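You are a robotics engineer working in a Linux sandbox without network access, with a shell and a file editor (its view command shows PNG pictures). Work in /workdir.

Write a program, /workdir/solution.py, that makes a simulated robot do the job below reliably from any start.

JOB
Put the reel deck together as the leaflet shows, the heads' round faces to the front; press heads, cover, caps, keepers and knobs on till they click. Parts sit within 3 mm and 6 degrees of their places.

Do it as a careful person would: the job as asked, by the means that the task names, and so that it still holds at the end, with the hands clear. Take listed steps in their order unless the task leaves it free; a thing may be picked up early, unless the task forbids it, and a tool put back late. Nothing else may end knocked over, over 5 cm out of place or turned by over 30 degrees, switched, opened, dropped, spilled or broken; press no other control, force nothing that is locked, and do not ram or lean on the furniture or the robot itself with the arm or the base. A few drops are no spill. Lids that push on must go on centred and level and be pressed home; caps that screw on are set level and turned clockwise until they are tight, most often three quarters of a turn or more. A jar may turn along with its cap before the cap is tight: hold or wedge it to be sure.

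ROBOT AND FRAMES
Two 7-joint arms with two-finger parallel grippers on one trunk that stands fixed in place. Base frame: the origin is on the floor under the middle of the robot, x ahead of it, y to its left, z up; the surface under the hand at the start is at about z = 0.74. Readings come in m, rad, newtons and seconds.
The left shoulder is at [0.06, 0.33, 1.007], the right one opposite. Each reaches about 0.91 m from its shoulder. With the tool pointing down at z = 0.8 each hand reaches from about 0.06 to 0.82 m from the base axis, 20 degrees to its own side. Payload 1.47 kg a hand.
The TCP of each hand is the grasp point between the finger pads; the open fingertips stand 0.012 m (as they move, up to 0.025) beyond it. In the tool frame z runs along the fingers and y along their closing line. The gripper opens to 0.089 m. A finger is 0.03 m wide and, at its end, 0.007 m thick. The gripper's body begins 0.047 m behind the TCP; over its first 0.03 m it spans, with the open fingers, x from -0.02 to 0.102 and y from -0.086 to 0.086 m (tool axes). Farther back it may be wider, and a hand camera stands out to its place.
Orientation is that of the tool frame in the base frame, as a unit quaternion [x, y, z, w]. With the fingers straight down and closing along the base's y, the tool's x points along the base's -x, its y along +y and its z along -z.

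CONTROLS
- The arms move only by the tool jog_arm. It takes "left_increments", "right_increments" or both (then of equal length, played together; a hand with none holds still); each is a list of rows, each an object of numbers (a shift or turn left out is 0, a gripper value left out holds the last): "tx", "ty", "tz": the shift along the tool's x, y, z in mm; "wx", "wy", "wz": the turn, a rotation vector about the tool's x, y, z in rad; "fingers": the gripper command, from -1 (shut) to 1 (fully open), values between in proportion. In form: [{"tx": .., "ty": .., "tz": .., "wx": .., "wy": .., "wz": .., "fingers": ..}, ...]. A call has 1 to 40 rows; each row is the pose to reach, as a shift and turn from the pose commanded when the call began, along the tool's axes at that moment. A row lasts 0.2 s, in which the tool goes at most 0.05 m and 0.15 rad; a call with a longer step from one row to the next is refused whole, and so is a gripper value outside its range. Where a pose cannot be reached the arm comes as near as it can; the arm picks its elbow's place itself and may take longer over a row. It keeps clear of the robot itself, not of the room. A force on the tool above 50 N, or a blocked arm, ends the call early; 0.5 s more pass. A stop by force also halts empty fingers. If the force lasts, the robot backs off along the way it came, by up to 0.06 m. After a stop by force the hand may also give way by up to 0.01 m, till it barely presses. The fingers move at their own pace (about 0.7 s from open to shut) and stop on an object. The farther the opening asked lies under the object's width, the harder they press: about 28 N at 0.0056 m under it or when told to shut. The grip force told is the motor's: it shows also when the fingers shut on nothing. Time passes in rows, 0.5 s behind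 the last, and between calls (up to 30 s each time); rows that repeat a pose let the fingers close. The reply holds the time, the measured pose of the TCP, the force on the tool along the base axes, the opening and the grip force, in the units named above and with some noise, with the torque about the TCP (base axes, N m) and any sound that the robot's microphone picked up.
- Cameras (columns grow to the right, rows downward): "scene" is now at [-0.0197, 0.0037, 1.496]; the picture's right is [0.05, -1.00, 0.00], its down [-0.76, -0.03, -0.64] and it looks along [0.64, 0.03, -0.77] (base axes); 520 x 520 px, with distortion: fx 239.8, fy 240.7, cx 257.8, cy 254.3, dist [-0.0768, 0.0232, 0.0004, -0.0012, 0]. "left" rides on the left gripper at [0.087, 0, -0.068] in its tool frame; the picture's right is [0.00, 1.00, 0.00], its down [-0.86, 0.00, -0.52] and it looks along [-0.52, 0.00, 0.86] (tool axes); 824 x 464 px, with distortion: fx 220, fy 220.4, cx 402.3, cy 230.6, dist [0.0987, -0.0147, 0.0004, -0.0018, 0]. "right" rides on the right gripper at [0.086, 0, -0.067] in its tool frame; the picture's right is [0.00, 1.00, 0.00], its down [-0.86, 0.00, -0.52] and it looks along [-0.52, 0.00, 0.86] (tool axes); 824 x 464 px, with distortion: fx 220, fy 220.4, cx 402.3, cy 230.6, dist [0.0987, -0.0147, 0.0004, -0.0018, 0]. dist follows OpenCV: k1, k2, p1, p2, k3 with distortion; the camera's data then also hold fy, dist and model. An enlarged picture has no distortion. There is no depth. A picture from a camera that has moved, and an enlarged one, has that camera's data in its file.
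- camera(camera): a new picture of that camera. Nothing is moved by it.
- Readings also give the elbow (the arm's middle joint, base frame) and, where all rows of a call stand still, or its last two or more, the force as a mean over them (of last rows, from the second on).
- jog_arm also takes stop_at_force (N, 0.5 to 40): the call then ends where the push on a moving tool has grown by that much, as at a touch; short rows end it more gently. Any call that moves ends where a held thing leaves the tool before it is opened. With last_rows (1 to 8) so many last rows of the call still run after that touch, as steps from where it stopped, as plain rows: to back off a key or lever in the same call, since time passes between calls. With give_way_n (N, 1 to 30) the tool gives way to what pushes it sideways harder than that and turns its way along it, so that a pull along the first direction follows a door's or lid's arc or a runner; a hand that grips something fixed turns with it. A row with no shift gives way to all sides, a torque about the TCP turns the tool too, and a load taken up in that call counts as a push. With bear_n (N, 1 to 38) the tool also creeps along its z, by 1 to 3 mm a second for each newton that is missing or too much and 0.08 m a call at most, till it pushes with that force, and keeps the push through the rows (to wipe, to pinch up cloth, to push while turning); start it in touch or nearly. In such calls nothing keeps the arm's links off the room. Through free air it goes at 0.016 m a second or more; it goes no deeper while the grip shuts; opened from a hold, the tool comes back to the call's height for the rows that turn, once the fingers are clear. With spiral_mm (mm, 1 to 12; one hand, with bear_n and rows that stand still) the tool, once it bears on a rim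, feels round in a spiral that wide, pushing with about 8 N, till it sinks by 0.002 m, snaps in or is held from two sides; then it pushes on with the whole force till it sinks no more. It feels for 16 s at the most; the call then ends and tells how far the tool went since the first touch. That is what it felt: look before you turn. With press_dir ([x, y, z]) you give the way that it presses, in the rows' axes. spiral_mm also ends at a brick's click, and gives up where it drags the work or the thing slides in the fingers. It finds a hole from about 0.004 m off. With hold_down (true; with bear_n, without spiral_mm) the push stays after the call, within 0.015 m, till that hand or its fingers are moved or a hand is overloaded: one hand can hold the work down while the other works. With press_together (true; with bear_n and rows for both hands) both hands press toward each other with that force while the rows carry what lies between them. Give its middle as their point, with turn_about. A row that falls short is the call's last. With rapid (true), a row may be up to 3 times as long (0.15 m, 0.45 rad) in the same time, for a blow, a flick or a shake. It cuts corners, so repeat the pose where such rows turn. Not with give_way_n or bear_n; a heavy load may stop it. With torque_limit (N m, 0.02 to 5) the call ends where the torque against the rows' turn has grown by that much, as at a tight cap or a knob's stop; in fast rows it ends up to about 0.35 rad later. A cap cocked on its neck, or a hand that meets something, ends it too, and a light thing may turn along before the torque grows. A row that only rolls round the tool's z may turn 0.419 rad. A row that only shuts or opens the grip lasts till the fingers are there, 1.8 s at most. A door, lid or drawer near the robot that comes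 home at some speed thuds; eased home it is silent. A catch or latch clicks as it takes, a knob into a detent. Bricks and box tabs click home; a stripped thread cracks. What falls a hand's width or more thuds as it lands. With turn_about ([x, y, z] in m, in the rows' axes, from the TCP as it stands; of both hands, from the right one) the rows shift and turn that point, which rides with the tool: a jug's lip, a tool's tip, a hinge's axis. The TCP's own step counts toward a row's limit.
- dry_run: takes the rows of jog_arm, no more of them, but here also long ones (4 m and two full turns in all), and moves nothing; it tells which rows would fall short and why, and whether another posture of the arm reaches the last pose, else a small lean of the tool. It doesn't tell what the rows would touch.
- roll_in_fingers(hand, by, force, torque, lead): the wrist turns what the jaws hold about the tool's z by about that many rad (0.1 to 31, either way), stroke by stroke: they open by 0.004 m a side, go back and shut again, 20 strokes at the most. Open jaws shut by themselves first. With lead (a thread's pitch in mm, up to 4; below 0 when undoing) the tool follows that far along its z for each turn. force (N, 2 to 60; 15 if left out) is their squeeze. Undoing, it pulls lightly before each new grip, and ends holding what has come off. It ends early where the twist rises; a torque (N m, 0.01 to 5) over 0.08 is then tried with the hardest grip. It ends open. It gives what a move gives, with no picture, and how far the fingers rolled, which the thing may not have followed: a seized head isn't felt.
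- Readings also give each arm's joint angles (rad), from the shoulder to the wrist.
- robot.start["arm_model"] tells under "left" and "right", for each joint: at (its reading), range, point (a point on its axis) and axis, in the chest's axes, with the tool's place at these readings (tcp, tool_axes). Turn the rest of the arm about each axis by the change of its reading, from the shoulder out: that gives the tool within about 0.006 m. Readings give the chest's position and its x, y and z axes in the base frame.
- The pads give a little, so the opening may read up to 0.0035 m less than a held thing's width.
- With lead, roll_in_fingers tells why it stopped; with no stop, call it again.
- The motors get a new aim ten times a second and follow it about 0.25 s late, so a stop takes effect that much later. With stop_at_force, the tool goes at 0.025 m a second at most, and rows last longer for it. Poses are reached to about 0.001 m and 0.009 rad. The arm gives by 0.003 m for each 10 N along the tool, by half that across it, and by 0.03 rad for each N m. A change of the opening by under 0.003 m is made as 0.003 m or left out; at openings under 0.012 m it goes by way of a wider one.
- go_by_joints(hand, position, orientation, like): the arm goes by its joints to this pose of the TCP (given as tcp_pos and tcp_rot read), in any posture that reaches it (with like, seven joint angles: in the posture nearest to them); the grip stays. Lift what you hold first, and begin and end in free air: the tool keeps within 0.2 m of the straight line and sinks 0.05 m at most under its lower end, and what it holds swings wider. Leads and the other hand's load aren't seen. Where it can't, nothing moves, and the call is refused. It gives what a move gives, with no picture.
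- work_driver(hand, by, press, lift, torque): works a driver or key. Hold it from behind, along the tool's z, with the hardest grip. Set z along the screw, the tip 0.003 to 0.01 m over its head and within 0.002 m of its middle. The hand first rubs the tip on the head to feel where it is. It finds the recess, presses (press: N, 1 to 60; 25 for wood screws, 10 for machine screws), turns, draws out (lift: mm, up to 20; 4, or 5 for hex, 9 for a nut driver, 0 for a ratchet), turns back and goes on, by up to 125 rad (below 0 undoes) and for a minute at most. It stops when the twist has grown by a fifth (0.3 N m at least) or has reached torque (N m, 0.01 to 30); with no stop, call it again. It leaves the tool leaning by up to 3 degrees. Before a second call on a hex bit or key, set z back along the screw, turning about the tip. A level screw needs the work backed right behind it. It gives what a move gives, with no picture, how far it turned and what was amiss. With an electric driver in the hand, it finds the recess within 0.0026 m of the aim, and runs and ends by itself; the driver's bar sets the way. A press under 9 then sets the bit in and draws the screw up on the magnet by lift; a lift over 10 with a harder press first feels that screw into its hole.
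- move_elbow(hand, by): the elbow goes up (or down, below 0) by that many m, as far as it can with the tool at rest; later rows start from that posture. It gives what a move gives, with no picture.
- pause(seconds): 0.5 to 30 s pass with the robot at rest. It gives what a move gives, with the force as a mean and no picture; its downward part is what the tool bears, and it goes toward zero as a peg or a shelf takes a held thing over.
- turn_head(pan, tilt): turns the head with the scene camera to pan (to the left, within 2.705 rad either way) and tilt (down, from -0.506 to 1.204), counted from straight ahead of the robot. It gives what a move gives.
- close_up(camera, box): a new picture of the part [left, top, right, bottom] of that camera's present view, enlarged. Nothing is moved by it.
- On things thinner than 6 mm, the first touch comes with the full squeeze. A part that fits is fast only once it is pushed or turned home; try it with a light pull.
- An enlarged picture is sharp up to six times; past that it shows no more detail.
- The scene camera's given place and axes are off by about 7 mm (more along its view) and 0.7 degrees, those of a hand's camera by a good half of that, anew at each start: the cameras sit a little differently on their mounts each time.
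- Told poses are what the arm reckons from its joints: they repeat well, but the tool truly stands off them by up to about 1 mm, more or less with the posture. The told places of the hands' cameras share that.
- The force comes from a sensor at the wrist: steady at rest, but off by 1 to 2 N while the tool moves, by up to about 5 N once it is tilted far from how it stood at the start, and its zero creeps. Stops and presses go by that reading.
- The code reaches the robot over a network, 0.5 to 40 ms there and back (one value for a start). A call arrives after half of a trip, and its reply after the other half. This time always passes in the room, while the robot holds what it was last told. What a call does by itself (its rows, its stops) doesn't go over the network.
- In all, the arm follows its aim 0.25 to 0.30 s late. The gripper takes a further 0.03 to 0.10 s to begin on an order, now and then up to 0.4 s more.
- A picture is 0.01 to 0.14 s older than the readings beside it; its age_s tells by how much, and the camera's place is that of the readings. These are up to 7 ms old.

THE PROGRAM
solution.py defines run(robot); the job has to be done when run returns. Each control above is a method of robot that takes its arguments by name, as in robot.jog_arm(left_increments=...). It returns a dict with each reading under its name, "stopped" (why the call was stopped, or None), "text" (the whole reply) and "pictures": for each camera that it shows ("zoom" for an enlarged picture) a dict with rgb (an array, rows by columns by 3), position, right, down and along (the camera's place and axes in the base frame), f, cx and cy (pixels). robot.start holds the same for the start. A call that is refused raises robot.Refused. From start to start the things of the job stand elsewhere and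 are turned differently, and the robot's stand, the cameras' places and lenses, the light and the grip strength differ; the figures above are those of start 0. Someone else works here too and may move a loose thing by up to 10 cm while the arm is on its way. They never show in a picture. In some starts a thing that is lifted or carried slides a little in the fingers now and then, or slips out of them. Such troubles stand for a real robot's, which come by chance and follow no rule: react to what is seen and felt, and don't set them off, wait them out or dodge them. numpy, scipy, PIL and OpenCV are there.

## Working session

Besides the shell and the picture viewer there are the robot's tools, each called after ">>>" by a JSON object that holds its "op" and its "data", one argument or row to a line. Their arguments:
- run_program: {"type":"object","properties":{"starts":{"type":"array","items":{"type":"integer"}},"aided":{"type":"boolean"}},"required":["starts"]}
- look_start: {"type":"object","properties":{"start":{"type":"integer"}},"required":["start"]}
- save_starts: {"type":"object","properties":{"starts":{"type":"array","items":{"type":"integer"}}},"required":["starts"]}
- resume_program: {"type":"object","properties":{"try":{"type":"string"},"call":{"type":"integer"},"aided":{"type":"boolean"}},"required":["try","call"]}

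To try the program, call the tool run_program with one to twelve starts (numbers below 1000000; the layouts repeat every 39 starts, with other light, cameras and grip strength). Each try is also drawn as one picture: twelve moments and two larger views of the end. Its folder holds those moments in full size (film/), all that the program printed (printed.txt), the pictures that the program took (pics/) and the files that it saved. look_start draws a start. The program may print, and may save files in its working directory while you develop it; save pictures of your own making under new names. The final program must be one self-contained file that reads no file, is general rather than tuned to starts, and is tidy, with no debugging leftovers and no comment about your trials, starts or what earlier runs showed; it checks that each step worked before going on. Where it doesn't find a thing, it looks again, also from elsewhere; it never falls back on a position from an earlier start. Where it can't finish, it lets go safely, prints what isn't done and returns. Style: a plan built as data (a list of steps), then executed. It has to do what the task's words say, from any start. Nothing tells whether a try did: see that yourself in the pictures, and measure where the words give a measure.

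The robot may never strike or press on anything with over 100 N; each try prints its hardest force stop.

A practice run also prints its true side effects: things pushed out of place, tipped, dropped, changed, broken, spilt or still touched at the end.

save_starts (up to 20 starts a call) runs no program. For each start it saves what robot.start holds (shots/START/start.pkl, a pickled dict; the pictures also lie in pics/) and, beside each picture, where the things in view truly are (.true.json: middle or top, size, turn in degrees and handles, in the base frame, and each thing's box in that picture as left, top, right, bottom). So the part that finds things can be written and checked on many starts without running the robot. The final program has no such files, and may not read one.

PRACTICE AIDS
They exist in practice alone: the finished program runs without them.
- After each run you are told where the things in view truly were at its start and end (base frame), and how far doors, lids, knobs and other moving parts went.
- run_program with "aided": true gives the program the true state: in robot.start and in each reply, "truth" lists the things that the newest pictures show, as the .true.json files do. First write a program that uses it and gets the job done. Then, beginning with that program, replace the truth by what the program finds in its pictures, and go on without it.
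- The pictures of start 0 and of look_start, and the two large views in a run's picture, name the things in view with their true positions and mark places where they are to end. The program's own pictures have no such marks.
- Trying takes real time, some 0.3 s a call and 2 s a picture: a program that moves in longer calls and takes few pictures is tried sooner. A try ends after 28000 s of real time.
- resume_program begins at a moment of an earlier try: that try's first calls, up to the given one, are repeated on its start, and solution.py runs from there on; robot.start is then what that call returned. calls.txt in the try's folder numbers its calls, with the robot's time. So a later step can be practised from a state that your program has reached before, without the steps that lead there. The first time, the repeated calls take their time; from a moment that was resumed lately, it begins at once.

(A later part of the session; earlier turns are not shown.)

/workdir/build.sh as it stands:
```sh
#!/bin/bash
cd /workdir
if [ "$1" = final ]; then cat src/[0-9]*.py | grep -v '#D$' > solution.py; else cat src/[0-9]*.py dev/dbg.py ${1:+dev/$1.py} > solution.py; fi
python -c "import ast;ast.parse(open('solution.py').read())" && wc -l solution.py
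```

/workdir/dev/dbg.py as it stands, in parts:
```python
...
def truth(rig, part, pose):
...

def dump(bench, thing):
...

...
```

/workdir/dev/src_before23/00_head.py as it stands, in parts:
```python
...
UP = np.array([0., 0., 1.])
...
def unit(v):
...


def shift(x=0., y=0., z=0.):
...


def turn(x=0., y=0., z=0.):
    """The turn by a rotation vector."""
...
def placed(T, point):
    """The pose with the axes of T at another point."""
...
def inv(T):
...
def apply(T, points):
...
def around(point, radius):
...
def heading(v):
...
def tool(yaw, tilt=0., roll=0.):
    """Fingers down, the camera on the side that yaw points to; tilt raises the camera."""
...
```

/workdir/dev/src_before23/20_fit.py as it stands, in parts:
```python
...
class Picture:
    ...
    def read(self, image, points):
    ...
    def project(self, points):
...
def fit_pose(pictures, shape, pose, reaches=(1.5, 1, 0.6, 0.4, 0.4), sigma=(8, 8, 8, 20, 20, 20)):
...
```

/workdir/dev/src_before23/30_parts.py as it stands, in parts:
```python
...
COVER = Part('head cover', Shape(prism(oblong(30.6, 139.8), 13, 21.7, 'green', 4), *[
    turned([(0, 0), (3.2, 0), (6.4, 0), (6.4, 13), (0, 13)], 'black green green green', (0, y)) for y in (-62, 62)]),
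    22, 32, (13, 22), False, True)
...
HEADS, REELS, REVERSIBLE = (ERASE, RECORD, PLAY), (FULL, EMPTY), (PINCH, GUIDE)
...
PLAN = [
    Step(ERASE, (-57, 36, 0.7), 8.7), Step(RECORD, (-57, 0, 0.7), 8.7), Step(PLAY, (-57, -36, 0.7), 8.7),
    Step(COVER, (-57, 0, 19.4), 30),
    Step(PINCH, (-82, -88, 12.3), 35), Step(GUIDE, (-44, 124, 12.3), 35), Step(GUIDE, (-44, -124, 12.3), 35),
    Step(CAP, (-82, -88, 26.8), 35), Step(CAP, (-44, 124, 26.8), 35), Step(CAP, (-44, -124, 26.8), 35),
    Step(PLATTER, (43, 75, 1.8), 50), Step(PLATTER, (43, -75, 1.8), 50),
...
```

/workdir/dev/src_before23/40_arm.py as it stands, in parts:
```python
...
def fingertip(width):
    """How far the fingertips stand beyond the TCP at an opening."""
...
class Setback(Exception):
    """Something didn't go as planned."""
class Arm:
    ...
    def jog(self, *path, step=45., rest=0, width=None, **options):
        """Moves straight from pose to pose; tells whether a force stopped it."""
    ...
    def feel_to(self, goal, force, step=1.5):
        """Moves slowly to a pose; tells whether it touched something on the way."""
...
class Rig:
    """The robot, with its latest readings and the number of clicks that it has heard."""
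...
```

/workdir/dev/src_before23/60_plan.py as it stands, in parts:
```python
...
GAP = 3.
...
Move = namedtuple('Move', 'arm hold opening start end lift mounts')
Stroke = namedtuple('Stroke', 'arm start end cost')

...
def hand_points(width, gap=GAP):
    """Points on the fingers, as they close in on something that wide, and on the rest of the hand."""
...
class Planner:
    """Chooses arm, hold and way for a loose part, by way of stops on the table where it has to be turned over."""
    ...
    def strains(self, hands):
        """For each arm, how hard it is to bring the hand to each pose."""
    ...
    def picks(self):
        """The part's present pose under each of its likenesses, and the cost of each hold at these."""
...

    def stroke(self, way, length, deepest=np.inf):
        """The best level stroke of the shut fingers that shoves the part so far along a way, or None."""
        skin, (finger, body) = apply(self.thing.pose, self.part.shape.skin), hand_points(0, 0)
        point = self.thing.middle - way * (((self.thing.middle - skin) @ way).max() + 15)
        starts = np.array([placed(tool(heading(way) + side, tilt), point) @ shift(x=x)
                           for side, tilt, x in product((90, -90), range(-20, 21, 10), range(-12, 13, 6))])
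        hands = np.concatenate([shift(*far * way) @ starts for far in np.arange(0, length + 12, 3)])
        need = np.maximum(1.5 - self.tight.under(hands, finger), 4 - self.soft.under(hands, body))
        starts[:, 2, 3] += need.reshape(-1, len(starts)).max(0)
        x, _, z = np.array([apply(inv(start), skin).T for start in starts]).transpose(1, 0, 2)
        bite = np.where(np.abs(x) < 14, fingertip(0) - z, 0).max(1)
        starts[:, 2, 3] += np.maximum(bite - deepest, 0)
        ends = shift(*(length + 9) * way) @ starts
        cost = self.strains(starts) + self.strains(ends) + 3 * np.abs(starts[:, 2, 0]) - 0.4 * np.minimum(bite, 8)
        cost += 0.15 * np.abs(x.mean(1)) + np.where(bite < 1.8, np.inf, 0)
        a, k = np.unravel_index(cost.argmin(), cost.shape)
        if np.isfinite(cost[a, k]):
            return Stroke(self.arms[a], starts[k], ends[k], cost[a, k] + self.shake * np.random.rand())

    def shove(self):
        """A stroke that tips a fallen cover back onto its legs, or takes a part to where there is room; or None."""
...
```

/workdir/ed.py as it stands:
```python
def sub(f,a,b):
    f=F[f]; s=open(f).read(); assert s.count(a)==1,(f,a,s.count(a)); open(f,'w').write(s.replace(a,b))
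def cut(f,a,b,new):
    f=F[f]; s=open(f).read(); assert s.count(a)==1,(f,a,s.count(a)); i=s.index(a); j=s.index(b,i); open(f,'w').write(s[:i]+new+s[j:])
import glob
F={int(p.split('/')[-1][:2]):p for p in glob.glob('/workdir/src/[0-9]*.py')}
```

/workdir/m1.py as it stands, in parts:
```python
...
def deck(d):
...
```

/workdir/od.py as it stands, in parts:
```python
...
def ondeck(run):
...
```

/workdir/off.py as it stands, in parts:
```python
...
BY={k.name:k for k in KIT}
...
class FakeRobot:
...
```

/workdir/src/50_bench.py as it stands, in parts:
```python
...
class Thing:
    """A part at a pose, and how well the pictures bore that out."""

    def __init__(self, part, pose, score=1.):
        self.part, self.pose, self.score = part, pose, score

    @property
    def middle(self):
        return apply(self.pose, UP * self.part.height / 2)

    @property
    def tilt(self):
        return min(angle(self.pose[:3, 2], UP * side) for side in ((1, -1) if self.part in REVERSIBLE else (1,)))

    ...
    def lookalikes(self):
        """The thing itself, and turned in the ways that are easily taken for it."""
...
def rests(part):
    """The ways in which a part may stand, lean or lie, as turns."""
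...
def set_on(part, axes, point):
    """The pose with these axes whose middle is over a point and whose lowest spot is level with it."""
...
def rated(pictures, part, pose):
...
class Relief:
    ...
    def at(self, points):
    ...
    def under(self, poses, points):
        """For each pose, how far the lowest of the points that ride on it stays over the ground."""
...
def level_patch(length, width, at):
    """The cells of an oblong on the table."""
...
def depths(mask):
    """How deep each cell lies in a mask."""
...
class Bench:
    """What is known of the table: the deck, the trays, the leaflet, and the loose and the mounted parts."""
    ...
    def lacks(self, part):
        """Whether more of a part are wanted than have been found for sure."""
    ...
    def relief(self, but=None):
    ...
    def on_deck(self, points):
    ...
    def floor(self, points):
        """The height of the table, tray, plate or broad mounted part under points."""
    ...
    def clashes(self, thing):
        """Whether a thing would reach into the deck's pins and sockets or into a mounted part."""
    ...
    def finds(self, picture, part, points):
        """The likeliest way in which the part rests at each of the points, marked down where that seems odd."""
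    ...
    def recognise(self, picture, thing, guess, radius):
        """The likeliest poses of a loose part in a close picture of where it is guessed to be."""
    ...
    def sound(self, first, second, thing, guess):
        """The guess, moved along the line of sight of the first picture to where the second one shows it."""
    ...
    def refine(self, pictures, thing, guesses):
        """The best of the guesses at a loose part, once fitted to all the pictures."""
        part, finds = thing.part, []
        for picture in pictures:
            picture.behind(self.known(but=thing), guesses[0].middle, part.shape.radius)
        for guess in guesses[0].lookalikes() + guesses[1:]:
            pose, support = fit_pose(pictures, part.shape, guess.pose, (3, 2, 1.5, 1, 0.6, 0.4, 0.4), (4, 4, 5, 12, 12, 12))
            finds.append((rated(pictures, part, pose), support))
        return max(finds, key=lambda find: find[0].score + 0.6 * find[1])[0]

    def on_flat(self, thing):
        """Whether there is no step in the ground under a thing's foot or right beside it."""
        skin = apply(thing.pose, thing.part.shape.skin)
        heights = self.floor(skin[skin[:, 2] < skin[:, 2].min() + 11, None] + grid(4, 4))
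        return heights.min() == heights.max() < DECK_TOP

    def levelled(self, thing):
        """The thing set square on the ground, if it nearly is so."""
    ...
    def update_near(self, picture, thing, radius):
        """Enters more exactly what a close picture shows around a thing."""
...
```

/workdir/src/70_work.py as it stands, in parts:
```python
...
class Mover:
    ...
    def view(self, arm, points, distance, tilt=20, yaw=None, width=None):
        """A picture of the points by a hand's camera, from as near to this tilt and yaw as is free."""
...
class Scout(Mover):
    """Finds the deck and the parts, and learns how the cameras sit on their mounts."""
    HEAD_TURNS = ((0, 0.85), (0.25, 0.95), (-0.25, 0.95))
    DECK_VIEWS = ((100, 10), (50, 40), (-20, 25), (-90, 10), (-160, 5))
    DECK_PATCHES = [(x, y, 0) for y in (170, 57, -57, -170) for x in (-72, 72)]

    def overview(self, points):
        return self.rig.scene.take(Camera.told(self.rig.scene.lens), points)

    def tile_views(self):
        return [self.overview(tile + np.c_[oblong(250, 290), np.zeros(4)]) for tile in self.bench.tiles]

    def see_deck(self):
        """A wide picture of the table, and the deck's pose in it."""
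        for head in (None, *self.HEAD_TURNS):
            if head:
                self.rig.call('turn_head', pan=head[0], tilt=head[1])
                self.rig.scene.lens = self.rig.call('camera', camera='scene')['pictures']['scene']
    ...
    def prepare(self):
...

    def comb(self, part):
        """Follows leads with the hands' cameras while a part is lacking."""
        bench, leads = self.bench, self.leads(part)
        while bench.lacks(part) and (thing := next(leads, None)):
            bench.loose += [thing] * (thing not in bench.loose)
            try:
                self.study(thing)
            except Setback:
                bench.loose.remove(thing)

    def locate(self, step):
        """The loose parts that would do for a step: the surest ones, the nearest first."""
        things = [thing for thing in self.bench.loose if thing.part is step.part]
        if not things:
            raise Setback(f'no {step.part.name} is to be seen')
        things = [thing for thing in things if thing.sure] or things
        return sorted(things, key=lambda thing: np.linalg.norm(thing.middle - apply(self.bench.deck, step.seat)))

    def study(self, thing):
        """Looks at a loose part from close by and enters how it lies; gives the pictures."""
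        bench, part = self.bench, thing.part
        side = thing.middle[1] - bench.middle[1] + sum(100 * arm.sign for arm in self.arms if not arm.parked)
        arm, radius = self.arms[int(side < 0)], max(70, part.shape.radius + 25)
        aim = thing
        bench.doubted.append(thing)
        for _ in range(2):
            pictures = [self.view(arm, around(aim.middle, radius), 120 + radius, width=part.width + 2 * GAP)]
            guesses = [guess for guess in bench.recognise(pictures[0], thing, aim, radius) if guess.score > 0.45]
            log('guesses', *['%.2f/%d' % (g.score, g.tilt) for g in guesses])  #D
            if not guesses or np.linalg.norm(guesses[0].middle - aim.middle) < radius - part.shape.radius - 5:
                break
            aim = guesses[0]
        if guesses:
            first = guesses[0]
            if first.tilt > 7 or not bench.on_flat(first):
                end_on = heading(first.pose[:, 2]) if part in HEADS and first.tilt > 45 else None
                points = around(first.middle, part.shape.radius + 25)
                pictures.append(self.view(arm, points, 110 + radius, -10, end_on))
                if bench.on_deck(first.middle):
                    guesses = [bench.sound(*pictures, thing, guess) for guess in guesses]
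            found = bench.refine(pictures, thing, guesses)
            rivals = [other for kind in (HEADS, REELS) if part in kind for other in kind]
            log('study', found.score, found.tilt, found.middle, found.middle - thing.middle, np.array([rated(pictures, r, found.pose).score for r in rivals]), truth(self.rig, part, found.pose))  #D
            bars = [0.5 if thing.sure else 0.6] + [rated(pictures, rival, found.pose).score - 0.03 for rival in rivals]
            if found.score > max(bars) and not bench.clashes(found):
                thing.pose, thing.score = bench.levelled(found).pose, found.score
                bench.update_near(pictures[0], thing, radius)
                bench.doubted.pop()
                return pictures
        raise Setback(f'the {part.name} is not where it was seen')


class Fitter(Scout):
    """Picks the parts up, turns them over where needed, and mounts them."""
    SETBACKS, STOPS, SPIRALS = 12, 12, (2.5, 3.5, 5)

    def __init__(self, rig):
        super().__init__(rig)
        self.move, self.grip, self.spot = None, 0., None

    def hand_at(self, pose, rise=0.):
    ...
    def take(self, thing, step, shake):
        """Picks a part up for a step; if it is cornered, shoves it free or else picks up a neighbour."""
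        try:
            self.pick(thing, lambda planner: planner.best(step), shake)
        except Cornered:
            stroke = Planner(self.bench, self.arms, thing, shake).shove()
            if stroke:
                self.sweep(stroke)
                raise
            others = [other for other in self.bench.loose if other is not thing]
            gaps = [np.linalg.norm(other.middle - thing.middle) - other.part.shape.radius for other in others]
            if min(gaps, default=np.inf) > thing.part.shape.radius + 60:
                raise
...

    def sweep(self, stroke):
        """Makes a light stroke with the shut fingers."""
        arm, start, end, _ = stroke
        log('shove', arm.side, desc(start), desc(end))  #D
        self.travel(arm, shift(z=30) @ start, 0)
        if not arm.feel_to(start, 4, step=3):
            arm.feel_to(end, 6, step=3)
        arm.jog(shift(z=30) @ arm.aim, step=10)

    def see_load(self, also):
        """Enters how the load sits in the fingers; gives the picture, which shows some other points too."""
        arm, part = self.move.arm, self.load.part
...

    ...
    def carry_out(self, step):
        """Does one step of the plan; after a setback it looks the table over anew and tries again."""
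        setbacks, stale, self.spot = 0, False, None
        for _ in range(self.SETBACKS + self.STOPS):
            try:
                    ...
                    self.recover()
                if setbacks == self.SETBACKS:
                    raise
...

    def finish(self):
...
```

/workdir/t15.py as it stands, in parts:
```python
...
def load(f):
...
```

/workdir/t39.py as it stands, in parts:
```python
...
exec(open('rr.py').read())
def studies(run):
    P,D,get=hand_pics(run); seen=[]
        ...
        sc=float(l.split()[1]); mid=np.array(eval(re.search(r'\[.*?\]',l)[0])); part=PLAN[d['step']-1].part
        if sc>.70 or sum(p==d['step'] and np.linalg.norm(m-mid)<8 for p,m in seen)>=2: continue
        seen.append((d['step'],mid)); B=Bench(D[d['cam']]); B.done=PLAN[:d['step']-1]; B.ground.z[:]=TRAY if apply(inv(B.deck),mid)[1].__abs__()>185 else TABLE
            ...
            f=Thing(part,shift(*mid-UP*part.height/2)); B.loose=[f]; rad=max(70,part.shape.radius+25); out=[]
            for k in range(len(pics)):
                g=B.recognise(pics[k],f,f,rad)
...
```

View /workdir/v/a.png

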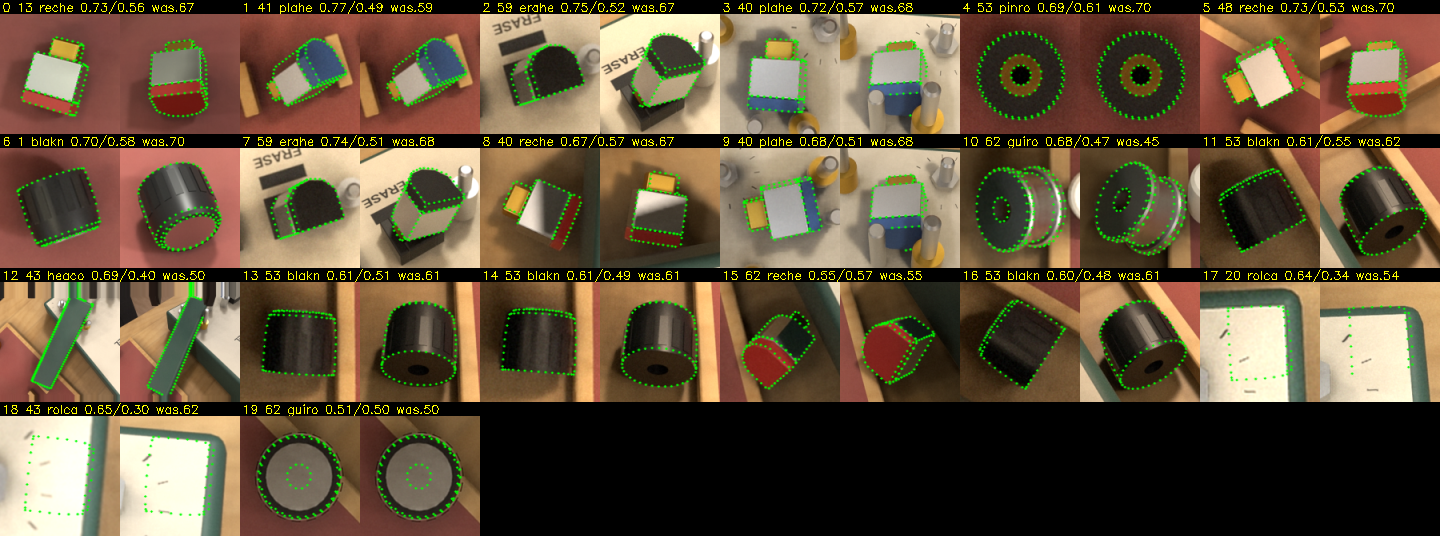

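```bash
cd /workdir && cat od.py dev/ondeck.py | cut -c1-220; sed -i 's/if sc>.70 or/if (sc>.70)!=HIGH or/; s/^def studies/HIGH=sys.argv[1][1] in "HI"\ndef studies/; s/for k in range(len(pics)):/for k in range(1 if HIGH else len(pics)):/' t39.py; export OMP_NUM_THREADS=1 OPENBLAS_NUM_THREADS=1; timeout 560 python t39.py sH.pkl 019_start13 021_start48 2>&1 | tail -5 & timeout 560 python t39.py sI.pkl 022_start43 019_start15 019_start1 2>&1 | tail -5; wait; python - <<'E'
import pickle,collections
D=collections.defaultdict(list)
for f in ('sH.pkl','sI.pkl'):
    for run,name,l,out,im in pickle.load(open(f,'rb')): D[name].append(out[0][:2])
for k,v in D.items(): print(k,' '.join('%.2f/%.2f'%x for x in sorted(v,key=lambda x:x[0]+1.5*x[1])[:6]))
E
```

```text
exec(open('off.py').read())
import time
def log(*a): pass
def ondeck(run):
    D=pickle.load(open(f'runs/{run}/data.pkl','rb')); B=Bench(D['deck']); B.ground.z=cv2.imdecode(D['ground'],0)+np.float32(700); B.middle,B.leaflet=D['middle'],D['leaflet']; V=[]
    for v in D['views']:
        p=Picture(cv2.imdecode(v['png'],1),v['f'],v['centre'],v['pose'],v['white']); p.tag,p.cam=v['tag'],v['cam']
        if v['hand'] is not None: p.hand=v['hand']; p.own=[(fingers(40),v['hand'])]; p.hidden_by=list(p.own)
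        V.append(p)
    T=[(BY[t['name']],np.array(t['centre'])*1000,t['tilt']) for t in D['things'] if t['name'] in BY]
    return B,V,T

import random
def run(robot):
    F = Fitter(Rig(robot)); SHOTS = []; TR = {}
    take = Camera.take
    def keep(self, told, points):
        p = take(self, told, points); SHOTS.append((p, TAG[0]))
        return p
    TAG = ['prep']; Camera.take = keep
    F.prepare(); B = F.bench; TAG[0] = 'pick'
    spots = [(-25, 0), (-10, 60), (-10, -60), (60, 10), (85, 110), (85, -110), (5, 120), (5, -120), (-90, 60), (-90, -30)]
    random.shuffle(spots)
    for part in (CAP, GUIDE, KNOB, CAP, ERASE, PINCH, KEEPER, CAP, GUIDE, PLATTER):
        things = [t for t in B.loose if t.part is part and t.tilt < 10]
        if not things: continue
        step = [s for s in PLAN if s.part is part][0]
        try:
            F.take(things[0], step, 0); arm = F.move.arm
            hand = placed(F.move.end @ F.move.hold, apply(B.deck, (*spots.pop(), 0)) + UP * 70)
            hand = hand @ turn(y=random.choice([0, 12, 20]))
            F.travel(arm, hand); arm.jog(width=part.width + 20, rest=1); F.load = None
            arm.jog(shift(z=30) @ arm.aim)
        except Setback as e:
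            log('SETBACK', e); F.load = None
            with suppress(Setback): F.move.arm.jog(shift(z=30) @ F.move.arm.pose, width=60)
    TAG[0] = 'tiles'
    F.survey()
    TAG[0] = 'comb'; things = {}
    def note():
        for t in F.rig.state.get('truth') or []: things[t['name'], tuple(np.round(t['centre'], 2))] = t
    note()
    for x, y in ((-45, 70), (55, 70), (55, -70), (-45, -70)):
        c = apply(B.deck, (x, y, 0))
        F.view(F.arms[int(c[1] < B.middle[1])], around(c, 95), 220); note()
    for t in sorted(things.values(), key=lambda t: t['centre'][1]):
        c = np.array(t['centre']) * 1000
        if B.on_deck(c) and c[2] > 795 and 'deck' not in t['name']:
            TAG[0] = 'near ' + t['name']; arm = F.arms[int(c[1] < B.middle[1])]
            with suppress(Setback):
                F.view(arm, around(c, 70), 190); F.view(arm, around(c, 38), 180, -10)
    pickle.dump(dict(deck=B.deck, ground=cv2.imencode('.png', np.uint8(B.ground.z - 700))[1], middle=B.middle, leaflet=B.leaflet, things=list(things.values()),
        views=[dict(png=cv2.imencode('.png', p.rgb)[1], f=p.f, centre=p.centre, pose=p.told @ p.camera.fix, white=p.camera.white, cam=p.camera.name, tag=tag,
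                    hand=getattr(p, 'hand', None)) for p, tag in SHOTS if tag != 'pick']), open('data.pkl', 'wb'))
    for arm in F.arms: F.park(arm)
erase head 0.77/0.57 0.77/0.58 0.80/0.59 0.78/0.62 0.83/0.62 0.82/0.67
record head 0.71/0.53 0.77/0.57 0.85/0.64 0.86/0.66 0.87/0.70 0.89/0.77
play head 0.73/0.62 0.91/0.77 0.91/0.77 0.92/0.79 0.92/0.81 0.92/0.83
head cover 0.52/0.22 0.73/0.33 0.80/0.37 0.82/0.46 0.83/0.50 0.82/0.54
pinch roller 0.87/0.59 0.76/0.69 0.87/0.63 0.87/0.70 0.88/0.70 0.88/0.73
guide roller 0.65/0.40 0.71/0.48 0.83/0.41 0.72/0.50 0.87/0.53 0.87/0.55
roller cap 0.62/0.33 0.68/0.46 0.79/0.43 0.81/0.45 0.85/0.45 0.85/0.50
reel platter 0.82/0.51 0.84/0.51 0.90/0.59 0.89/0.61 0.91/0.68 0.92/0.70
full reel 0.73/0.38 0.76/0.40 0.75/0.41 0.76/0.41 0.77/0.41
empty reel 0.75/0.41 0.74/0.43 0.74/0.43 0.74/0.44 0.75/0.47 0.77/0.46
reel keeper 0.63/0.35 0.79/0.55 0.83/0.61 0.83/0.63 0.84/0.66 0.84/0.67
black knob 0.59/0.32 0.76/0.45 0.69/0.59 0.80/0.54 0.81/0.55 0.89/0.53
```

```bash
cd /workdir && cat > t41.py <<'E'
exec(open('od.py').read())
for run in sys.argv[1:]:
    B,V,T=ondeck(run); near=[p for p in V if p.tag.startswith('near')]; out=[]
    for a,b in zip(near[::2],near[1::2]):
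        part=BY.get(a.tag[5:])
        if not part: continue
        mid=min([c for p,c,t in T if p is part],key=lambda c:np.linalg.norm(a.project(c)-np.array(a.rgb.shape[1::-1])/2))
        f=Thing(part,shift(*mid-UP*part.height/2)); B.loose=[f]; g=B.recognise(a,f,f,70)
        if not g: out.append(part.name+' none'); continue
        r=B.refine([a,b],f,[B.sound(a,b,f,x) for x in g]); sup=fit_pose([a,b],part.shape,r.pose,(.6,.4,.4),(4,4,5,12,12,12))[1]
        out.append('%s %.2f/%.2f t%d e%.0f'%(part.name,r.score,sup,r.tilt,np.linalg.norm(r.middle-mid)))
    print(run,*out,sep='\n  ')
E
export OMP_NUM_THREADS=1 OPENBLAS_NUM_THREADS=1; python t41.py 020_start40 020_start46 > o1.txt 2>&1 & python t41.py 020_start53 > o2.txt 2>&1; wait; cat o1.txt o2.txt | paste -sd' ' | cut -c1-1800
```

```text
020_start40   reel platter 0.85/0.61 t0 e1   erase head 0.91/0.72 t0 e1   black knob 0.87/0.75 t178 e1   reel keeper 0.81/0.65 t1 e2   pinch roller 0.88/0.66 t0 e1   guide roller 0.66/0.44 t1 e2   roller cap 0.82/0.73 t179 e1   guide roller 0.70/0.45 t0 e2   roller cap 0.78/0.50 t0 e1 Traceback (most recent call last):   File "/workdir/t41.py", line 3, in <module>     B,V,T=ondeck(run); near=[p for p in V if p.tag.startswith('near')]; out=[]           ~~~~~~^^^^^   File "<string>", line 5, in ondeck FileNotFoundError: [Errno 2] No such file or directory: 'runs/020_start46/data.pkl' Traceback (most recent call last):   File "/workdir/t41.py", line 3, in <module>     B,V,T=ondeck(run); near=[p for p in V if p.tag.startswith('near')]; out=[]           ~~~~~~^^^^^   File "<string>", line 5, in ondeck FileNotFoundError: [Errno 2] No such file or directory: 'runs/020_start53/data.pkl'
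```

```bash
cd /workdir && python - <<'E'
exec(open('ed.py').read())
sub(50,'''    """A part at a pose, and how well the pictures bore that out."""

    def __init__(self, part, pose, score=1.):
        self.part, self.pose, self.score = part, pose, score
''','''    """A part at a pose; how well the pictures bore that out, and the share of its edges that close ones showed."""

    def __init__(self, part, pose, score=1., support=0.):
        self.part, self.pose, self.score, self.support = part, pose, score, support

    @property
    def merit(self):
        return self.score + 1.5 * self.support
''')
cut(50,"        for guess in guesses[0].lookalikes() + guesses[1:]:","    def on_flat",'''        for guess in guesses[0].lookalikes() + guesses[1:]:
            pose, support = fit_pose(pictures, part.shape, guess.pose, (3, 2, 1.5, 1, 0.6, 0.4, 0.4), (4, 4, 5, 12, 12, 12))
            finds.append(Thing(part, pose, rated(pictures, part, pose).score, support))
        return max(finds, key=lambda find: find.score + 0.6 * find.support)

''')
cut(70,"    def comb(self, part):","    def locate",'''    def comb(self, part):
        """Follows leads with the hands' cameras while a part is lacking; if all fail, it asks less next time."""
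        bench, leads = self.bench, self.leads(part)
        while bench.lacks(part) and (thing := next(leads, None)):
            bench.loose += [thing] * (thing not in bench.loose)
            try:
                self.study(thing)
            except Setback:
                bench.loose.remove(thing)
        if not any(thing.part is part for thing in bench.loose):
            self.lenience += 0.1
            bench.doubted.clear()

''')
cut(70,"    def study(self, thing):","class Fitter",'''    def study(self, thing):
        """Looks at a loose part from close by and enters how it lies; gives the pictures."""
        bench, part = self.bench, thing.part
        side = thing.middle[1] - bench.middle[1] + sum(100 * arm.sign for arm in self.arms if not arm.parked)
        arm, radius = self.arms[int(side < 0)], max(70, part.shape.radius + 25)
        aim = thing
        bench.doubted.append(thing)
        for _ in range(2):
            pictures = [self.view(arm, around(aim.middle, radius), 120 + radius, width=part.width + 2 * GAP)]
            guesses = [guess for guess in bench.recognise(pictures[0], thing, aim, radius) if guess.score > 0.42]
            log('guesses', *['%.2f/%d' % (g.score, g.tilt) for g in guesses])  #D
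            if not guesses:
                raise Setback(f'the {part.name} is not where it was seen')
            if np.linalg.norm(guesses[0].middle - aim.middle) < radius - part.shape.radius - 5:
                break
            aim = guesses[0]
        first = guesses[0]
        if first.tilt > 7 or first.score < 0.65 or not bench.on_flat(first):
            end_on = heading(first.pose[:, 2]) if part in HEADS and first.tilt > 45 else None
            pictures.append(self.view(arm, around(first.middle, part.shape.radius + 25), 110 + radius, -10, end_on))
            if bench.on_deck(first.middle):
                guesses = [bench.sound(*pictures, thing, guess) for guess in guesses]
        found = bench.refine(pictures, thing, guesses)
        if found.merit < 1.35 and len(pictures) > 1:
            found = bench.refine(pictures, thing, [found, thing] + bench.recognise(pictures[1], thing, found, radius))
        log('study', found.score, found.tilt, found.middle, found.middle - thing.middle, 'sup', found.support, 'clash', bench.clashes(found), truth(self.rig, part, found.pose))  #D
        if not bench.bears_out(pictures, thing, found, (0.9 if thing.sure else 1.2) - self.lenience):
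            raise Setback(f'what was seen is no {part.name}')
        thing.pose, thing.score = bench.levelled(found).pose, max(found.score, 0.6)
        bench.update_near(pictures[0], thing, radius)
        bench.doubted.pop()
        return pictures


''')
sub(50,"    def on_flat(self, thing):",'''    def bears_out(self, pictures, thing, found, bar):
        """Whether a close find of a thing is good enough, lies where there is room, and is no other part."""
        rivals = [rival for kind in (HEADS, REELS) if thing.part in kind for rival in kind]
        others = [other for other in self.loose if other.sure and other is not thing]
        taken = any(np.linalg.norm(other.middle - found.middle) < 7 for other in others)
        return (found.merit - 0.2 * taken > bar and not self.clashes(found)
                and all(rated(pictures, rival, found.pose).score < found.score + 0.03 for rival in rivals))

    def on_flat(self, thing):''')
sub(70,'''    DECK_PATCHES = [(x, y, 0) for y in (170, 57, -57, -170) for x in (-72, 72)]
''','''    DECK_PATCHES = [(x, y, 0) for y in (170, 57, -57, -170) for x in (-72, 72)]

    def __init__(self, rig):
        super().__init__(rig)
        self.lenience = 0.
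''')
sub(70,"        setbacks, stale, self.spot = 0, False, None\n","        setbacks, stale, self.spot, self.lenience = 0, False, None, 0.\n")
sub(70,"                if setbacks == self.SETBACKS:","                if setbacks == self.SETBACKS or self.lenience > 0.35:")
E
cat > t42.py <<'E'
__name__='x'; exec(open('t15.py').read())
import time
def log(*a): pass
rig=Rig(FakeRobot(1)); B,f=load('runs/022_start40/none1.pkl'); rng=np.random.default_rng(int(sys.argv[1])); cases=[]
while len(cases)<int(sys.argv[2]):
    n=rng.choice([0,1,2,4,5,6,7,8,9,14,15,16,17]); part=PLAN[n].part; B.done=PLAN[:n]
    ways=[r for r in rests(part) if min(abs(r[2,2]),1-abs(r[2,2]))<1e-6 and (part not in HEADS or r[2,2]<.5)]; ax=turn(z=rng.uniform(0,360))@ways[rng.integers(len(ways))]
    if part.round and rng.random()<.35: ax=turn(x=180*rng.integers(2))
    f=Thing(part,set_on(part,ax,apply(B.deck,(rng.uniform(-103,-10),rng.uniform(-142,142),0)))); B.loose=[f]; skin=apply(f.pose,part.shape.skin)
    if (B.relief(but=f).at(skin)>skin[:,2]+.5).any(): continue
    def can(*a): return np.isfinite(Planner(B,rig.arms,f,0,*a).picks()[1]).any()
    r='grasp' if can(3) or can(1.5) else 'end' if can(1.5,True) else 'shove' if Planner(B,rig.arms,f).shove() else 'none'
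    cases.append((n,f.pose,r))
pickle.dump(cases,open('mc%s.pkl'%sys.argv[1],'wb'))
import collections; print(collections.Counter(c[2] for c in cases),[(c[0],apply(inv(B.deck),Thing(PLAN[c[0]].part,c[1]).middle)[:2].round().tolist()) for c in cases if c[2]=='none'])
E
export OMP_NUM_THREADS=1 OPENBLAS_NUM_THREADS=1; (time timeout 560 python t42.py 1 150) 2>&1 | head -3 & timeout 560 python t42.py 2 150; wait
```

```text
Counter({'grasp': 123, 'none': 16, 'end': 8, 'shove': 3}) [(np.int64(16), [-33.0, -100.0]), (np.int64(15), [-20.0, -22.0]), (np.int64(6), [-69.0, -111.0]), (np.int64(15), [-59.0, -106.0]), (np.int64(9), [-69.0, -115.0]), (np.int64(9), [-92.0, -110.0]), (np.int64(16), [-35.0, 94.0]), (np.int64(14), [-71.0, -118.0]), (np.int64(16), [-23.0, -19.0]), (np.int64(14), [-11.0, 130.0]), (np.int64(9), [-71.0, -131.0]), (np.int64(16), [-85.0, -52.0]), (np.int64(15), [-20.0, -15.0]), (np.int64(7), [-83.0, -60.0]), (np.int64(16), [-41.0, -83.0]), (np.int64(17), [-53.0, -101.0])]

real	0m53.793s
Counter({'grasp': 125, 'end': 13, 'none': 9, 'shove': 3}) [(np.int64(9), [-76.0, -112.0]), (np.int64(16), [-11.0, 132.0]), (np.int64(8), [-63.0, -113.0]), (np.int64(15), [-43.0, -88.0]), (np.int64(16), [-19.0, -14.0]), (np.int64(14), [-13.0, 132.0]), (np.int64(15), [-22.0, -21.0]), (np.int64(16), [-34.0, 83.0]), (np.int64(2), [-44.0, -84.0])]
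```

```bash
cd /workdir && python - <<'E'
exec(open('ed.py').read())
s=open(F[60]).read(); i=s.index("    def stroke(self")
s=s[:i]+'''    def headroom(self, starts, travel):
        """How far the shut hand stays over the ground on a level stroke from each of the starts."""
        finger, body = hand_points(0, 0)
        shares = np.linspace(0, 1, 2 + int(np.linalg.norm(travel) / 4))
        hands = np.concatenate([shift(*share * travel) @ starts for share in shares])
        room = np.minimum(self.tight.under(hands, finger) - 1.5, self.soft.under(hands, body) - 4)
        return room.reshape(-1, len(starts)).min(0)

    def easiest(self, starts, travel, cost):
        """The stroke from one of the starts that costs the least with the arm's strain, or None."""
        starts, cost = starts[np.isfinite(cost)], cost[np.isfinite(cost)]
        cost = cost + self.strains(starts) + self.strains(shift(*travel) @ starts) + 3 * np.abs(starts[:, 2, 0])
        if np.isfinite(cost).any():
            a, k = np.unravel_index(cost.argmin(), cost.shape)
            return Stroke(self.arms[a], starts[k], travel, cost[a, k] + self.shake * np.random.rand())

    def shove(self, way, length, deepest=np.inf):
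        """The best stroke that shoves the part from behind so far along a way, or None."""
        skin, travel = apply(self.thing.pose, self.part.shape.skin), (length + 9) * way
        point = self.thing.middle - way * (((self.thing.middle - skin) @ way).max() + 15)
        starts = np.array([placed(tool(heading(way) + side, tilt), point) @ shift(x=x)
                           for side, tilt, x in product((90, -90), range(-20, 21, 10), range(-12, 13, 6))])
        starts[:, 2, 3] -= self.headroom(starts, travel)
        x, _, z = np.array([apply(inv(start), skin).T for start in starts]).transpose(1, 0, 2)
        bite = np.where(np.abs(x) < 14, fingertip(0) - z, 0).max(1)
        starts[:, 2, 3] += np.maximum(bite - deepest, 0)
        cost = 0.15 * np.abs(x.mean(1)) - 0.4 * np.minimum(bite, 8)
        return self.easiest(starts, travel, np.where(bite < 1.8, np.inf, cost))

    def drag(self, way, length):
        """The best stroke that drags the part by its top so far along a way, or None."""
        skin, travel = apply(self.thing.pose, self.part.shape.skin), (min(length, 45) + 3) * way
        top = skin[skin[:, 2] > skin[:, 2].max() - 2.5].mean(0)
        tips = ((0, 0), (0, 11), (0, -11), (20, 15), (-20, -15), (40, 15))
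        starts = np.array([placed(tool(yaw, tilt), top) @ shift(x, y, -fingertip(0))
                           for yaw, (tilt, x), y in product(range(0, 360, 15), tips, (0, 4, -4))])
        room, off = self.headroom(starts, travel), np.linalg.norm((starts[:, :3, 3] - top)[:, :2], axis=1)
        return self.easiest(shift(z=-6) @ starts, travel, np.where(room < 0, np.inf, 0.1 * (off - np.minimum(room, 6))))

    def stroke(self):
        """A stroke that tips a fallen cover back onto its legs, or takes a part to where there is room; or None."""
        bench, thing = self.bench, self.thing
        if self.part is COVER and 35 < thing.tilt < 110:
            return self.shove(-unit(thing.pose[:3, 2] * (1, 1, 0)), 31, 6.5)
        level = bench.floor(apply(thing.pose, self.part.shape.skin)).min()
        room = depths((np.abs(self.relief.z - level) < 1) & level_patch(410, 1000, bench.middle + [45, 0, 0]))
        ways, lengths = np.array([turn(z=a)[:3, 0] for a in range(0, 360, 10)]), np.arange(0, 290, 3)
        rooms = room.at(thing.middle + ways[:, None] * lengths[:, None])
        least = np.minimum(rooms[0, 0] - 2 + 0.1 * lengths, 0.35 * min(self.part.width, 25))
        gain = np.minimum(rooms, self.part.shape.radius + 25) - rooms[0, 0] - 0.04 * lengths * (1 + ways[:, :1])
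        gain[np.maximum.accumulate(rooms < least, axis=1) | (lengths < 9)] = -np.inf
        gains, lengths, strokes = gain.max(1), lengths[gain.argmax(1)], []
        for k, kind in product(np.argsort(-gains)[:min(14, np.isfinite(gains).sum())], (self.shove, self.drag)):
            if stroke := kind(ways[k], lengths[k]):
                strokes.append(stroke._replace(cost=stroke.cost - 0.3 * gains[k]))
        return min(strokes, key=lambda stroke: stroke.cost, default=None)
'''
open(F[60],'w').write(s)
sub(60,"'arm start end cost'","'arm start travel cost'")
sub(70,"shake).shove()","shake).stroke()")
cut(70,"    def sweep(self, stroke):","    def see_load",'''    def sweep(self, stroke):
        """Makes a light stroke with the shut fingers; where they come down on something, they drag it along."""
        arm, start, travel, _ = stroke
        log('shove', arm.side, desc(start), travel)  #D
        self.travel(arm, shift(z=30) @ start, 0)
        if arm.feel_to(start, 3, step=2):
            arm.jog(shift(z=-4 * arm.GIVE) @ arm.aim)
        arm.feel_to(shift(*travel) @ arm.aim, 7, step=3)
        arm.jog(shift(z=30) @ arm.aim, step=10)

''')
E
cat > t43.py <<'E'
__name__='x'; exec(open('t15.py').read())
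import time
def log(*a): pass
def desc(T): return '(y%d t%d z%.0f)' % (heading(T[:, 0]), np.degrees(np.arcsin(T[2, 0])),T[2,3])
rig=Rig(FakeRobot(1)); B,f=load('runs/022_start40/none1.pkl')
for n,T,r in [(2,f.pose,'none')]+pickle.load(open(sys.argv[1],'rb')):
    if r=='grasp': continue
    B.done=PLAN[:n]; f=Thing(PLAN[n].part,T); B.loose=[f]; out=[]; p0=apply(inv(B.deck),f.middle)[:2].round()
    for _ in range(3):
        t0=time.time(); s=Planner(B,rig.arms,f).stroke()
        if not s: out.append('NONE'); break
        drag=np.linalg.norm((s.start[:2,3]-f.middle[:2]))<22 and apply(s.start,[0,0,fingertip(0)])[2]>apply(f.pose,f.part.shape.skin)[:,2].max()-9 and (f.middle-s.start[:3,3])@unit(s.travel)<18
        d=s.travel-unit(s.travel)*(3 if drag else 9); f.pose=shift(*d)@f.pose; out.append('%s%s%s %.0fs'%('D' if drag else 'S',(d@B.deck[:3,:2]).round(),desc(s.start),time.time()-t0))
        if any(np.isfinite(Planner(B,rig.arms,f,0,g).picks()[1]).any() for g in (3,1.5)): out.append('ok'); break
    print(r,n,'t%d'%f.tilt,p0,*out)
E
export OMP_NUM_THREADS=1 OPENBLAS_NUM_THREADS=1; timeout 560 python t43.py mc1.pkl > o1.txt 2>&1 & timeout 560 python t43.py mc2.pkl > o2.txt 2>&1; wait; cat o1.txt o2.txt | cut -c1-170
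```

```text
none 2 t88 [ -70. -108.] D[41. 19.](y29 t-20 z836) 5s ok
none 16 t90 [ -33. -100.] D[-6.  6.](y135 t0 z835) 3s D[-8. -4.](y29 t0 z835) 3s D[6. 6.](y14 t0 z835) 3s
end 9 t90 [-23. 107.] S[24.  2.](y90 t0 z821) 6s ok
none 15 t0 [-20. -22.] D[ 5. 20.](y-165 t0 z831) 4s ok
none 6 t90 [ -69. -111.] D[43. 12.](y14 t0 z834) 5s ok
none 15 t90 [ -59. -106.] D[20. 14.](y29 t0 z834) 3s D[-7. -5.](y45 t0 z834) 3s D[6. 6.](y45 t0 z834) 3s
none 9 t0 [ -69. -115.] D[ -1. -15.](y-105 t0 z825) 2s ok
none 9 t90 [ -92. -110.] D[-5. -7.](y59 t0 z827) 4s ok
end 2 t90 [-35. 105.] S[36.  3.](y90 t10 z830) 7s ok
end 0 t90 [-73. 126.] S[ 69. -98.](y-150 t0 z836) 7s ok
none 16 t90 [-35.  94.] D[-39.   3.](y-105 t0 z835) 4s ok
none 14 t0 [ -71. -118.] S[5. 7.](y-40 t-10 z834) 4s D[-6. -6.](y45 t0 z831) 3s ok
none 16 t90 [-23. -19.] D[10. 22.](y105 t0 z835) 5s ok
none 14 t0 [-11. 130.] S[-7. -5.](y120 t0 z821) 4s D[-22. -32.](y-135 t-20 z835) 4s D[-39.   3.](y-135 t0 z831) 4s ok
end 0 t90 [-96. 105.] S[-60.   5.](y-100 t0 z836) 9s ok
end 9 t90 [-28. -28.] D[23. -6.](y150 t0 z827) 4s ok
none 9 t90 [ -71. -131.] S[2. 9.](y-20 t10 z826) 4s S[-6.  6.](y40 t0 z827) 4s D[  5. -17.](y90 t0 z827) 3s
shove 7 t90 [-83.  56.] S[ 4. 42.](y-10 t0 z821) 3s ok
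none 16 t90 [-85. -52.] D[-6.  6.](y165 t0 z835) 3s ok
end 8 t90 [-44.  93.] S[33. -3.](y-100 t0 z821) 6s ok
none 15 t90 [-20. -15.] D[ 8. 16.](y-165 t0 z834) 5s ok
none 7 t0 [-83. -60.] D[-8.  4.](y165 t0 z825) 3s ok
end 0 t90 [-42. -78.] D[32. -9.](y-105 t0 z833) 6s ok
shove 2 t180 [ -71. -109.] S[60. 28.](y-70 t-10 z844) 6s ok
shove 9 t90 [-49.  92.] S[39. -3.](y-100 t0 z821) 5s ok
end 7 t90 [-59.  81.] S[51.  4.](y-90 t0 z821) 4s ok
none 16 t0 [-41. -83.] D[ 1. -9.](y165 t0 z832) 3s D[ 6. -6.](y135 t0 z832) 3s D[-6.  6.](y135 t0 z832) 3s
none 17 t90 [ -53. -101.] D[12.  9.](y14 t0 z835) 3s D[ 7. -5.](y119 t0 z835) 3s D[-7.  5.](y105 t0 z835) 4s
none 2 t88 [ -70. -108.] D[41. 19.](y29 t-20 z836) 5s ok
end 9 t90 [-73. 120.] D[ -6. -23.](y-105 t0 z827) 5s ok
end 0 t90 [-67. 135.] S[ 1. 15.](y-10 t0 z833) 7s ok
end 8 t90 [-29. -27.] D[24. -2.](y180 t0 z827) 4s ok
none 9 t0 [ -76. -112.] D[ 5. -7.](y105 t0 z825) 2s ok
none 16 t90 [-11. 132.] S[-6. -6.](y130 t0 z821) 5s S[-6. -6.](y130 t0 z827) 5s D[-19. -27.](y-135 t0 z835) 4s ok
end 8 t90 [-24.  45.] S[ 19. -41.](y-160 t0 z821) 5s ok
end 2 t90 [ -62. -129.] D[19. 41.](y59 t0 z835) 6s D[33.  3.](y180 t0 z835) 6s ok
end 16 t90 [-59.  88.] S[-23.   6.](y-109 t0 z837) 5s ok
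end 9 t90 [-86. -15.] S[ -5. -17.](y160 t0 z821) 4s S[-1. -9.](y170 t0 z821) 4s S[ 2. -9.](y-170 t0 z821) 5s
end 15 t90 [-46.  99.] D[-36.  -3.](y-149 t0 z834) 4s ok
end 8 t90 [-81. 112.] S[ 72. -19.](y-110 t0 z821) 5s ok
none 8 t90 [ -63. -113.] D[-8. -4.](y14 t-20 z831) 3s D[  1. -15.](y90 t0 z827) 3s ok
end 2 t90 [-77.  76.] S[70. 19.](y100 t0 z821) 6s ok
shove 7 t90 [-60.  83.] S[51.  4.](y-90 t10 z823) 4s ok
none 15 t180 [-43. -88.] D[ 6. -6.](y135 t0 z832) 3s D[-2.  9.](y165 t0 z832) 3s D[-1. -9.](y180 t0 z832) 3s
end 16 t90 [-26.  -5.] D[14.  6.](y90 t0 z835) 5s ok
none 16 t90 [-19. -14.] D[ 6. 14.](y-165 t0 z835) 5s ok
end 15 t90 [ -10. -139.] D[-32. -32.](y165 t0 z834) 6s ok
end 14 t90 [-73. 118.] S[  2. -21.](y0 t0 z836) 6s ok
none 14 t90 [-13. 132.] S[-7. -5.](y120 t0 z821) 4s S[-1. -9.](y-10 t0 z821) 4s D[-25. -25.](y-135 t0 z834) 4s
none 15 t90 [-22. -21.] D[10. 22.](y-165 t0 z834) 5s ok
shove 4 t90 [ -50. -103.] D[43. 12.](y165 t0 z840) 7s ok
none 16 t0 [-34.  83.] D[-43.  12.](y135 t0 z832) 3s ok
shove 8 t90 [-48.  81.] S[39.  3.](y-90 t0 z821) 4s ok
none 2 t90 [-44. -84.] D[33. -3.](y105 t0 z833) 6s ok
```

```bash
cd /workdir && for r in 022_start40 022_start62; do n=$(grep -n DROP runs/$r/log.txt | tail -1 | cut -d: -f1); sed -n "$n,$((n+6))p" runs/$r/log.txt | cut -c1-110; done; sed -n 157,162p runs/022_start59/log.txt | cut -c1-100; head -3 runs/022_start40/calls.txt | cut -c1-200; grep -n "^ *1\(7[0-9]\|8[0-9]\)[ :]" runs/022_start40/calls.txt | cut -c1-80 | head -20; ls dev; ls runs/016_start1
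```

```text
DROP 11 [542.8, 2.0, 885.3]
   #179 355.4 jog r  [544.0, 20.2, 885.4] F [0.8, 0.0, 0.1] w26.0 q [0.6, 0.5, 0.1, 1.6, -0.0, 1.0, 2.3] 
   #180 356.5 jog r  [543.7, 21.4, 885.3] F [0.5, 0.0, 0.3] w0.0 q [0.6, 0.5, 0.1, 1.6, -0.0, 1.0, 2.3] 
SETBACK dropped for practice
   #181 357.8 jog r  [543.7, 21.4, 885.2] F [0.7, 0.1, 0.2] w36.7 q [0.6, 0.5, 0.1, 1.6, -0.0, 1.0, 2.3] 
   #182 359.2 jog r  [544.2, 21.1, 925.4] F [0.7, 0.0, 0.1] w36.7 q [0.6, 0.5, 0.1, 1.5, -0.0, 1.1, 2.3] 
   #183 363.4 go_ r  [299.8, -549.9, 1050.1] F [0.5, -0.1, 0.4] w36.7 q [-0.8, -0.5, 0.0, 2.3, 0.0, 1.4, -0.8]
DROP 8 [612.2, -265.1, 849.4]
   #126 257.1 jog r  [617.3, -256.3, 849.4] F [-0.1, 0.0, -0.2] w26.1 q [-0.0, 0.4, 0.2, 1.8, -0.1, 0.9, 0.8] 
   #127 258.3 jog r  [617.2, -256.3, 849.4] F [-0.1, 0.0, -0.2] w0.0 q [-0.0, 0.4, 0.2, 1.8, -0.1, 0.9, 0.8] 
SETBACK dropped for practice
   #128 259.7 jog r  [617.2, -256.3, 849.4] F [0.0, -0.1, -0.2] w37.0 q [-0.0, 0.4, 0.2, 1.8, -0.1, 0.9, 0.8] 
   #129 261.0 jog r  [617.5, -256.4, 889.4] F [0.0, -0.1, 0.1] w37.0 q [-0.0, 0.4, 0.2, 1.8, -0.1, 1.0, 0.8] 
   #130 263.6 go_ r  [299.5, -550.5, 1049.6] F [0.0, 0.0, -0.1] w37.0 q [-0.8, -0.5, 0.0, 2.3, 0.0, 1.4, -0.7]
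   #107 214.1 jog r  [596.7, 29.9, 867.5] F [0.0, -0.4, -0.2] w0.0 q [0.3, 0.7, 0.4, 1.3, -0.3, 1.1,
proud 8.23 0
SETBACK the erase head does not go home
   #108 216.1 jog r  [596.2, 29.7, 880.6] F [0.0, -0.3, -0.1] w0.0 q [0.3, 0.7, 0.4, 1.3, -0.3, 1.2,
   #109 219.1 go_ r  [300.6, -549.7, 1049.7] F [0.1, -0.2, -0.2] w0.0 q [-0.8, -0.5, 0.0, 2.3, 0.0, 
   #110 pic scene
1 3.0 s go_by_joints
2 5.6 s go_by_joints
3 5.6 s close_up
170:170 341.2 s close_up
171:171 345.1 s jog_arm
172:172 345.8 s jog_arm
173:173 345.8 s close_up
174:174 346.9 s jog_arm
175:175 349.0 s jog_arm
176:176 350.0 s jog_arm
177:177 350.9 s jog_arm
178:178 354.1 s jog_arm
179:179 355.4 s jog_arm
180:180 356.5 s jog_arm
181:181 357.8 s jog_arm
182:182 359.2 s jog_arm
183:183 363.4 s go_by_joints
184:184 363.4 s close_up
185:185 363.4 s close_up
186:186 363.4 s close_up
187:187 363.4 s close_up
188:188 363.4 s close_up
189:189 363.5 s close_up
dbg.py
drop.py
e1.py
e2.py
e3.py
e4.py
e5.py
e6.py
e7.py
e8.py
kin.py
l.py
lib0.py
lib1.py
ondeck.py
src_before17
src_before18
src_before19
src_before21
src_before23
calls.txt
film
film.png
log.txt
out.txt
pics
printed.txt
solution.py
```

```bash
cd /workdir && cat > dev/resume.py <<'E'

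WHEN = {363: (2, 1), 264: (1, 1), 219: (0, 1)}
def run(robot):
    t = robot.start['t']; n, k = WHEN[min(WHEN, key=lambda w: abs(w - t))]
    init = Bench.__init__
    def patched(self, deck):
        init(self, deck); self.done = list(PLAN[:n])
    Bench.__init__ = patched
    F = Fitter(Rig(robot)); F.SETBACKS = 6
    try:
        F.prepare()
        for step in PLAN[n:n + k]:
            log('=====', step.part.name, step.seat)
            F.comb(step.part); F.carry_out(step); F.bench.done.append(step)
        print('done')
    except Setback as e: print('Stopped', e)
    F.finish()
E
./build.sh resume
```

```text
2106 solution.py
```

>>> {"op": "resume_program", "data": {
  "try": "022_start40",
  "call": 183,
  "aided": true
}}

```text
start 40: the program ran to its end; ended at 1028 s after 234 calls; force stops 0; side effects: none; picture: runs/023_start40/film.png
truly, at the start (base frame, m): reel deck middle [0.609, 0.109, 0.792], turned -95.0 degrees; reel platter middle [0.813, 0.348, 0.746], turned 160.0 degrees; full reel middle [0.65, 0.465, 0.76], turned -90.0 degrees; guide roller middle [0.55, 0.537, 0.756], turned -166.0 degrees; reel platter middle [0.693, -0.111, 0.755], turned -45.0 degrees; empty reel middle [0.65, -0.265, 0.76], turned -90.0 degrees; guide roller middle [0.46, 0.516, 0.756], turned 96.0 degrees; pinch roller middle [0.581, 0.369, 0.756], turned -133.0 degrees; reel keeper middle [0.495, 0.445, 0.758], turned -159.0 degrees; black knob middle [0.505, 0.557, 0.754], turned -27.0 degrees; reel keeper middle [0.412, -0.173, 0.758], turned 28.0 degrees; black knob middle [0.548, 0.481, 0.758], turned -145.0 degrees; roller cap middle [0.502, 0.325, 0.755], turned -145.0 degrees; roller cap middle [0.539, 0.431, 0.755],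 turned 171.0 degrees; roller cap middle [0.44, 0.324, 0.755], turned 66.0 degrees; erase head middle [0.53, -0.245, 0.765], turned -90.0 degrees
truly, at the end (base frame, m): reel deck middle [0.609, 0.109, 0.792], turned -95.0 degrees; reel platter middle [0.813, 0.348, 0.746], turned 160.0 degrees; full reel middle [0.65, 0.465, 0.76], turned -90.0 degrees; guide roller middle [0.55, 0.537, 0.756], turned -166.0 degrees; reel platter middle [0.693, -0.111, 0.755], turned -45.0 degrees; empty reel middle [0.65, -0.265, 0.76], turned -90.0 degrees; guide roller middle [0.46, 0.516, 0.756], turned 96.0 degrees; pinch roller middle [0.581, 0.369, 0.756], turned -133.0 degrees; reel keeper middle [0.495, 0.445, 0.758], turned -159.0 degrees; black knob middle [0.505, 0.557, 0.754], turned -27.0 degrees; reel keeper middle [0.412, -0.173, 0.758], turned 28.0 degrees; black knob middle [0.548, 0.481, 0.758], turned -145.0 degrees; roller cap middle [0.44, 0.324, 0.755], turned 66.0 degrees; erase head middle [0.554, 0.15, 0.81], turned -94.0 degrees; record head middle [0.551, 0.114, 0.81], turned -94.0 degrees; play head middle [0.534, 0.007, 0.804], turned 177.0 degrees
Stopped there is no way to take the play head to its place
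```

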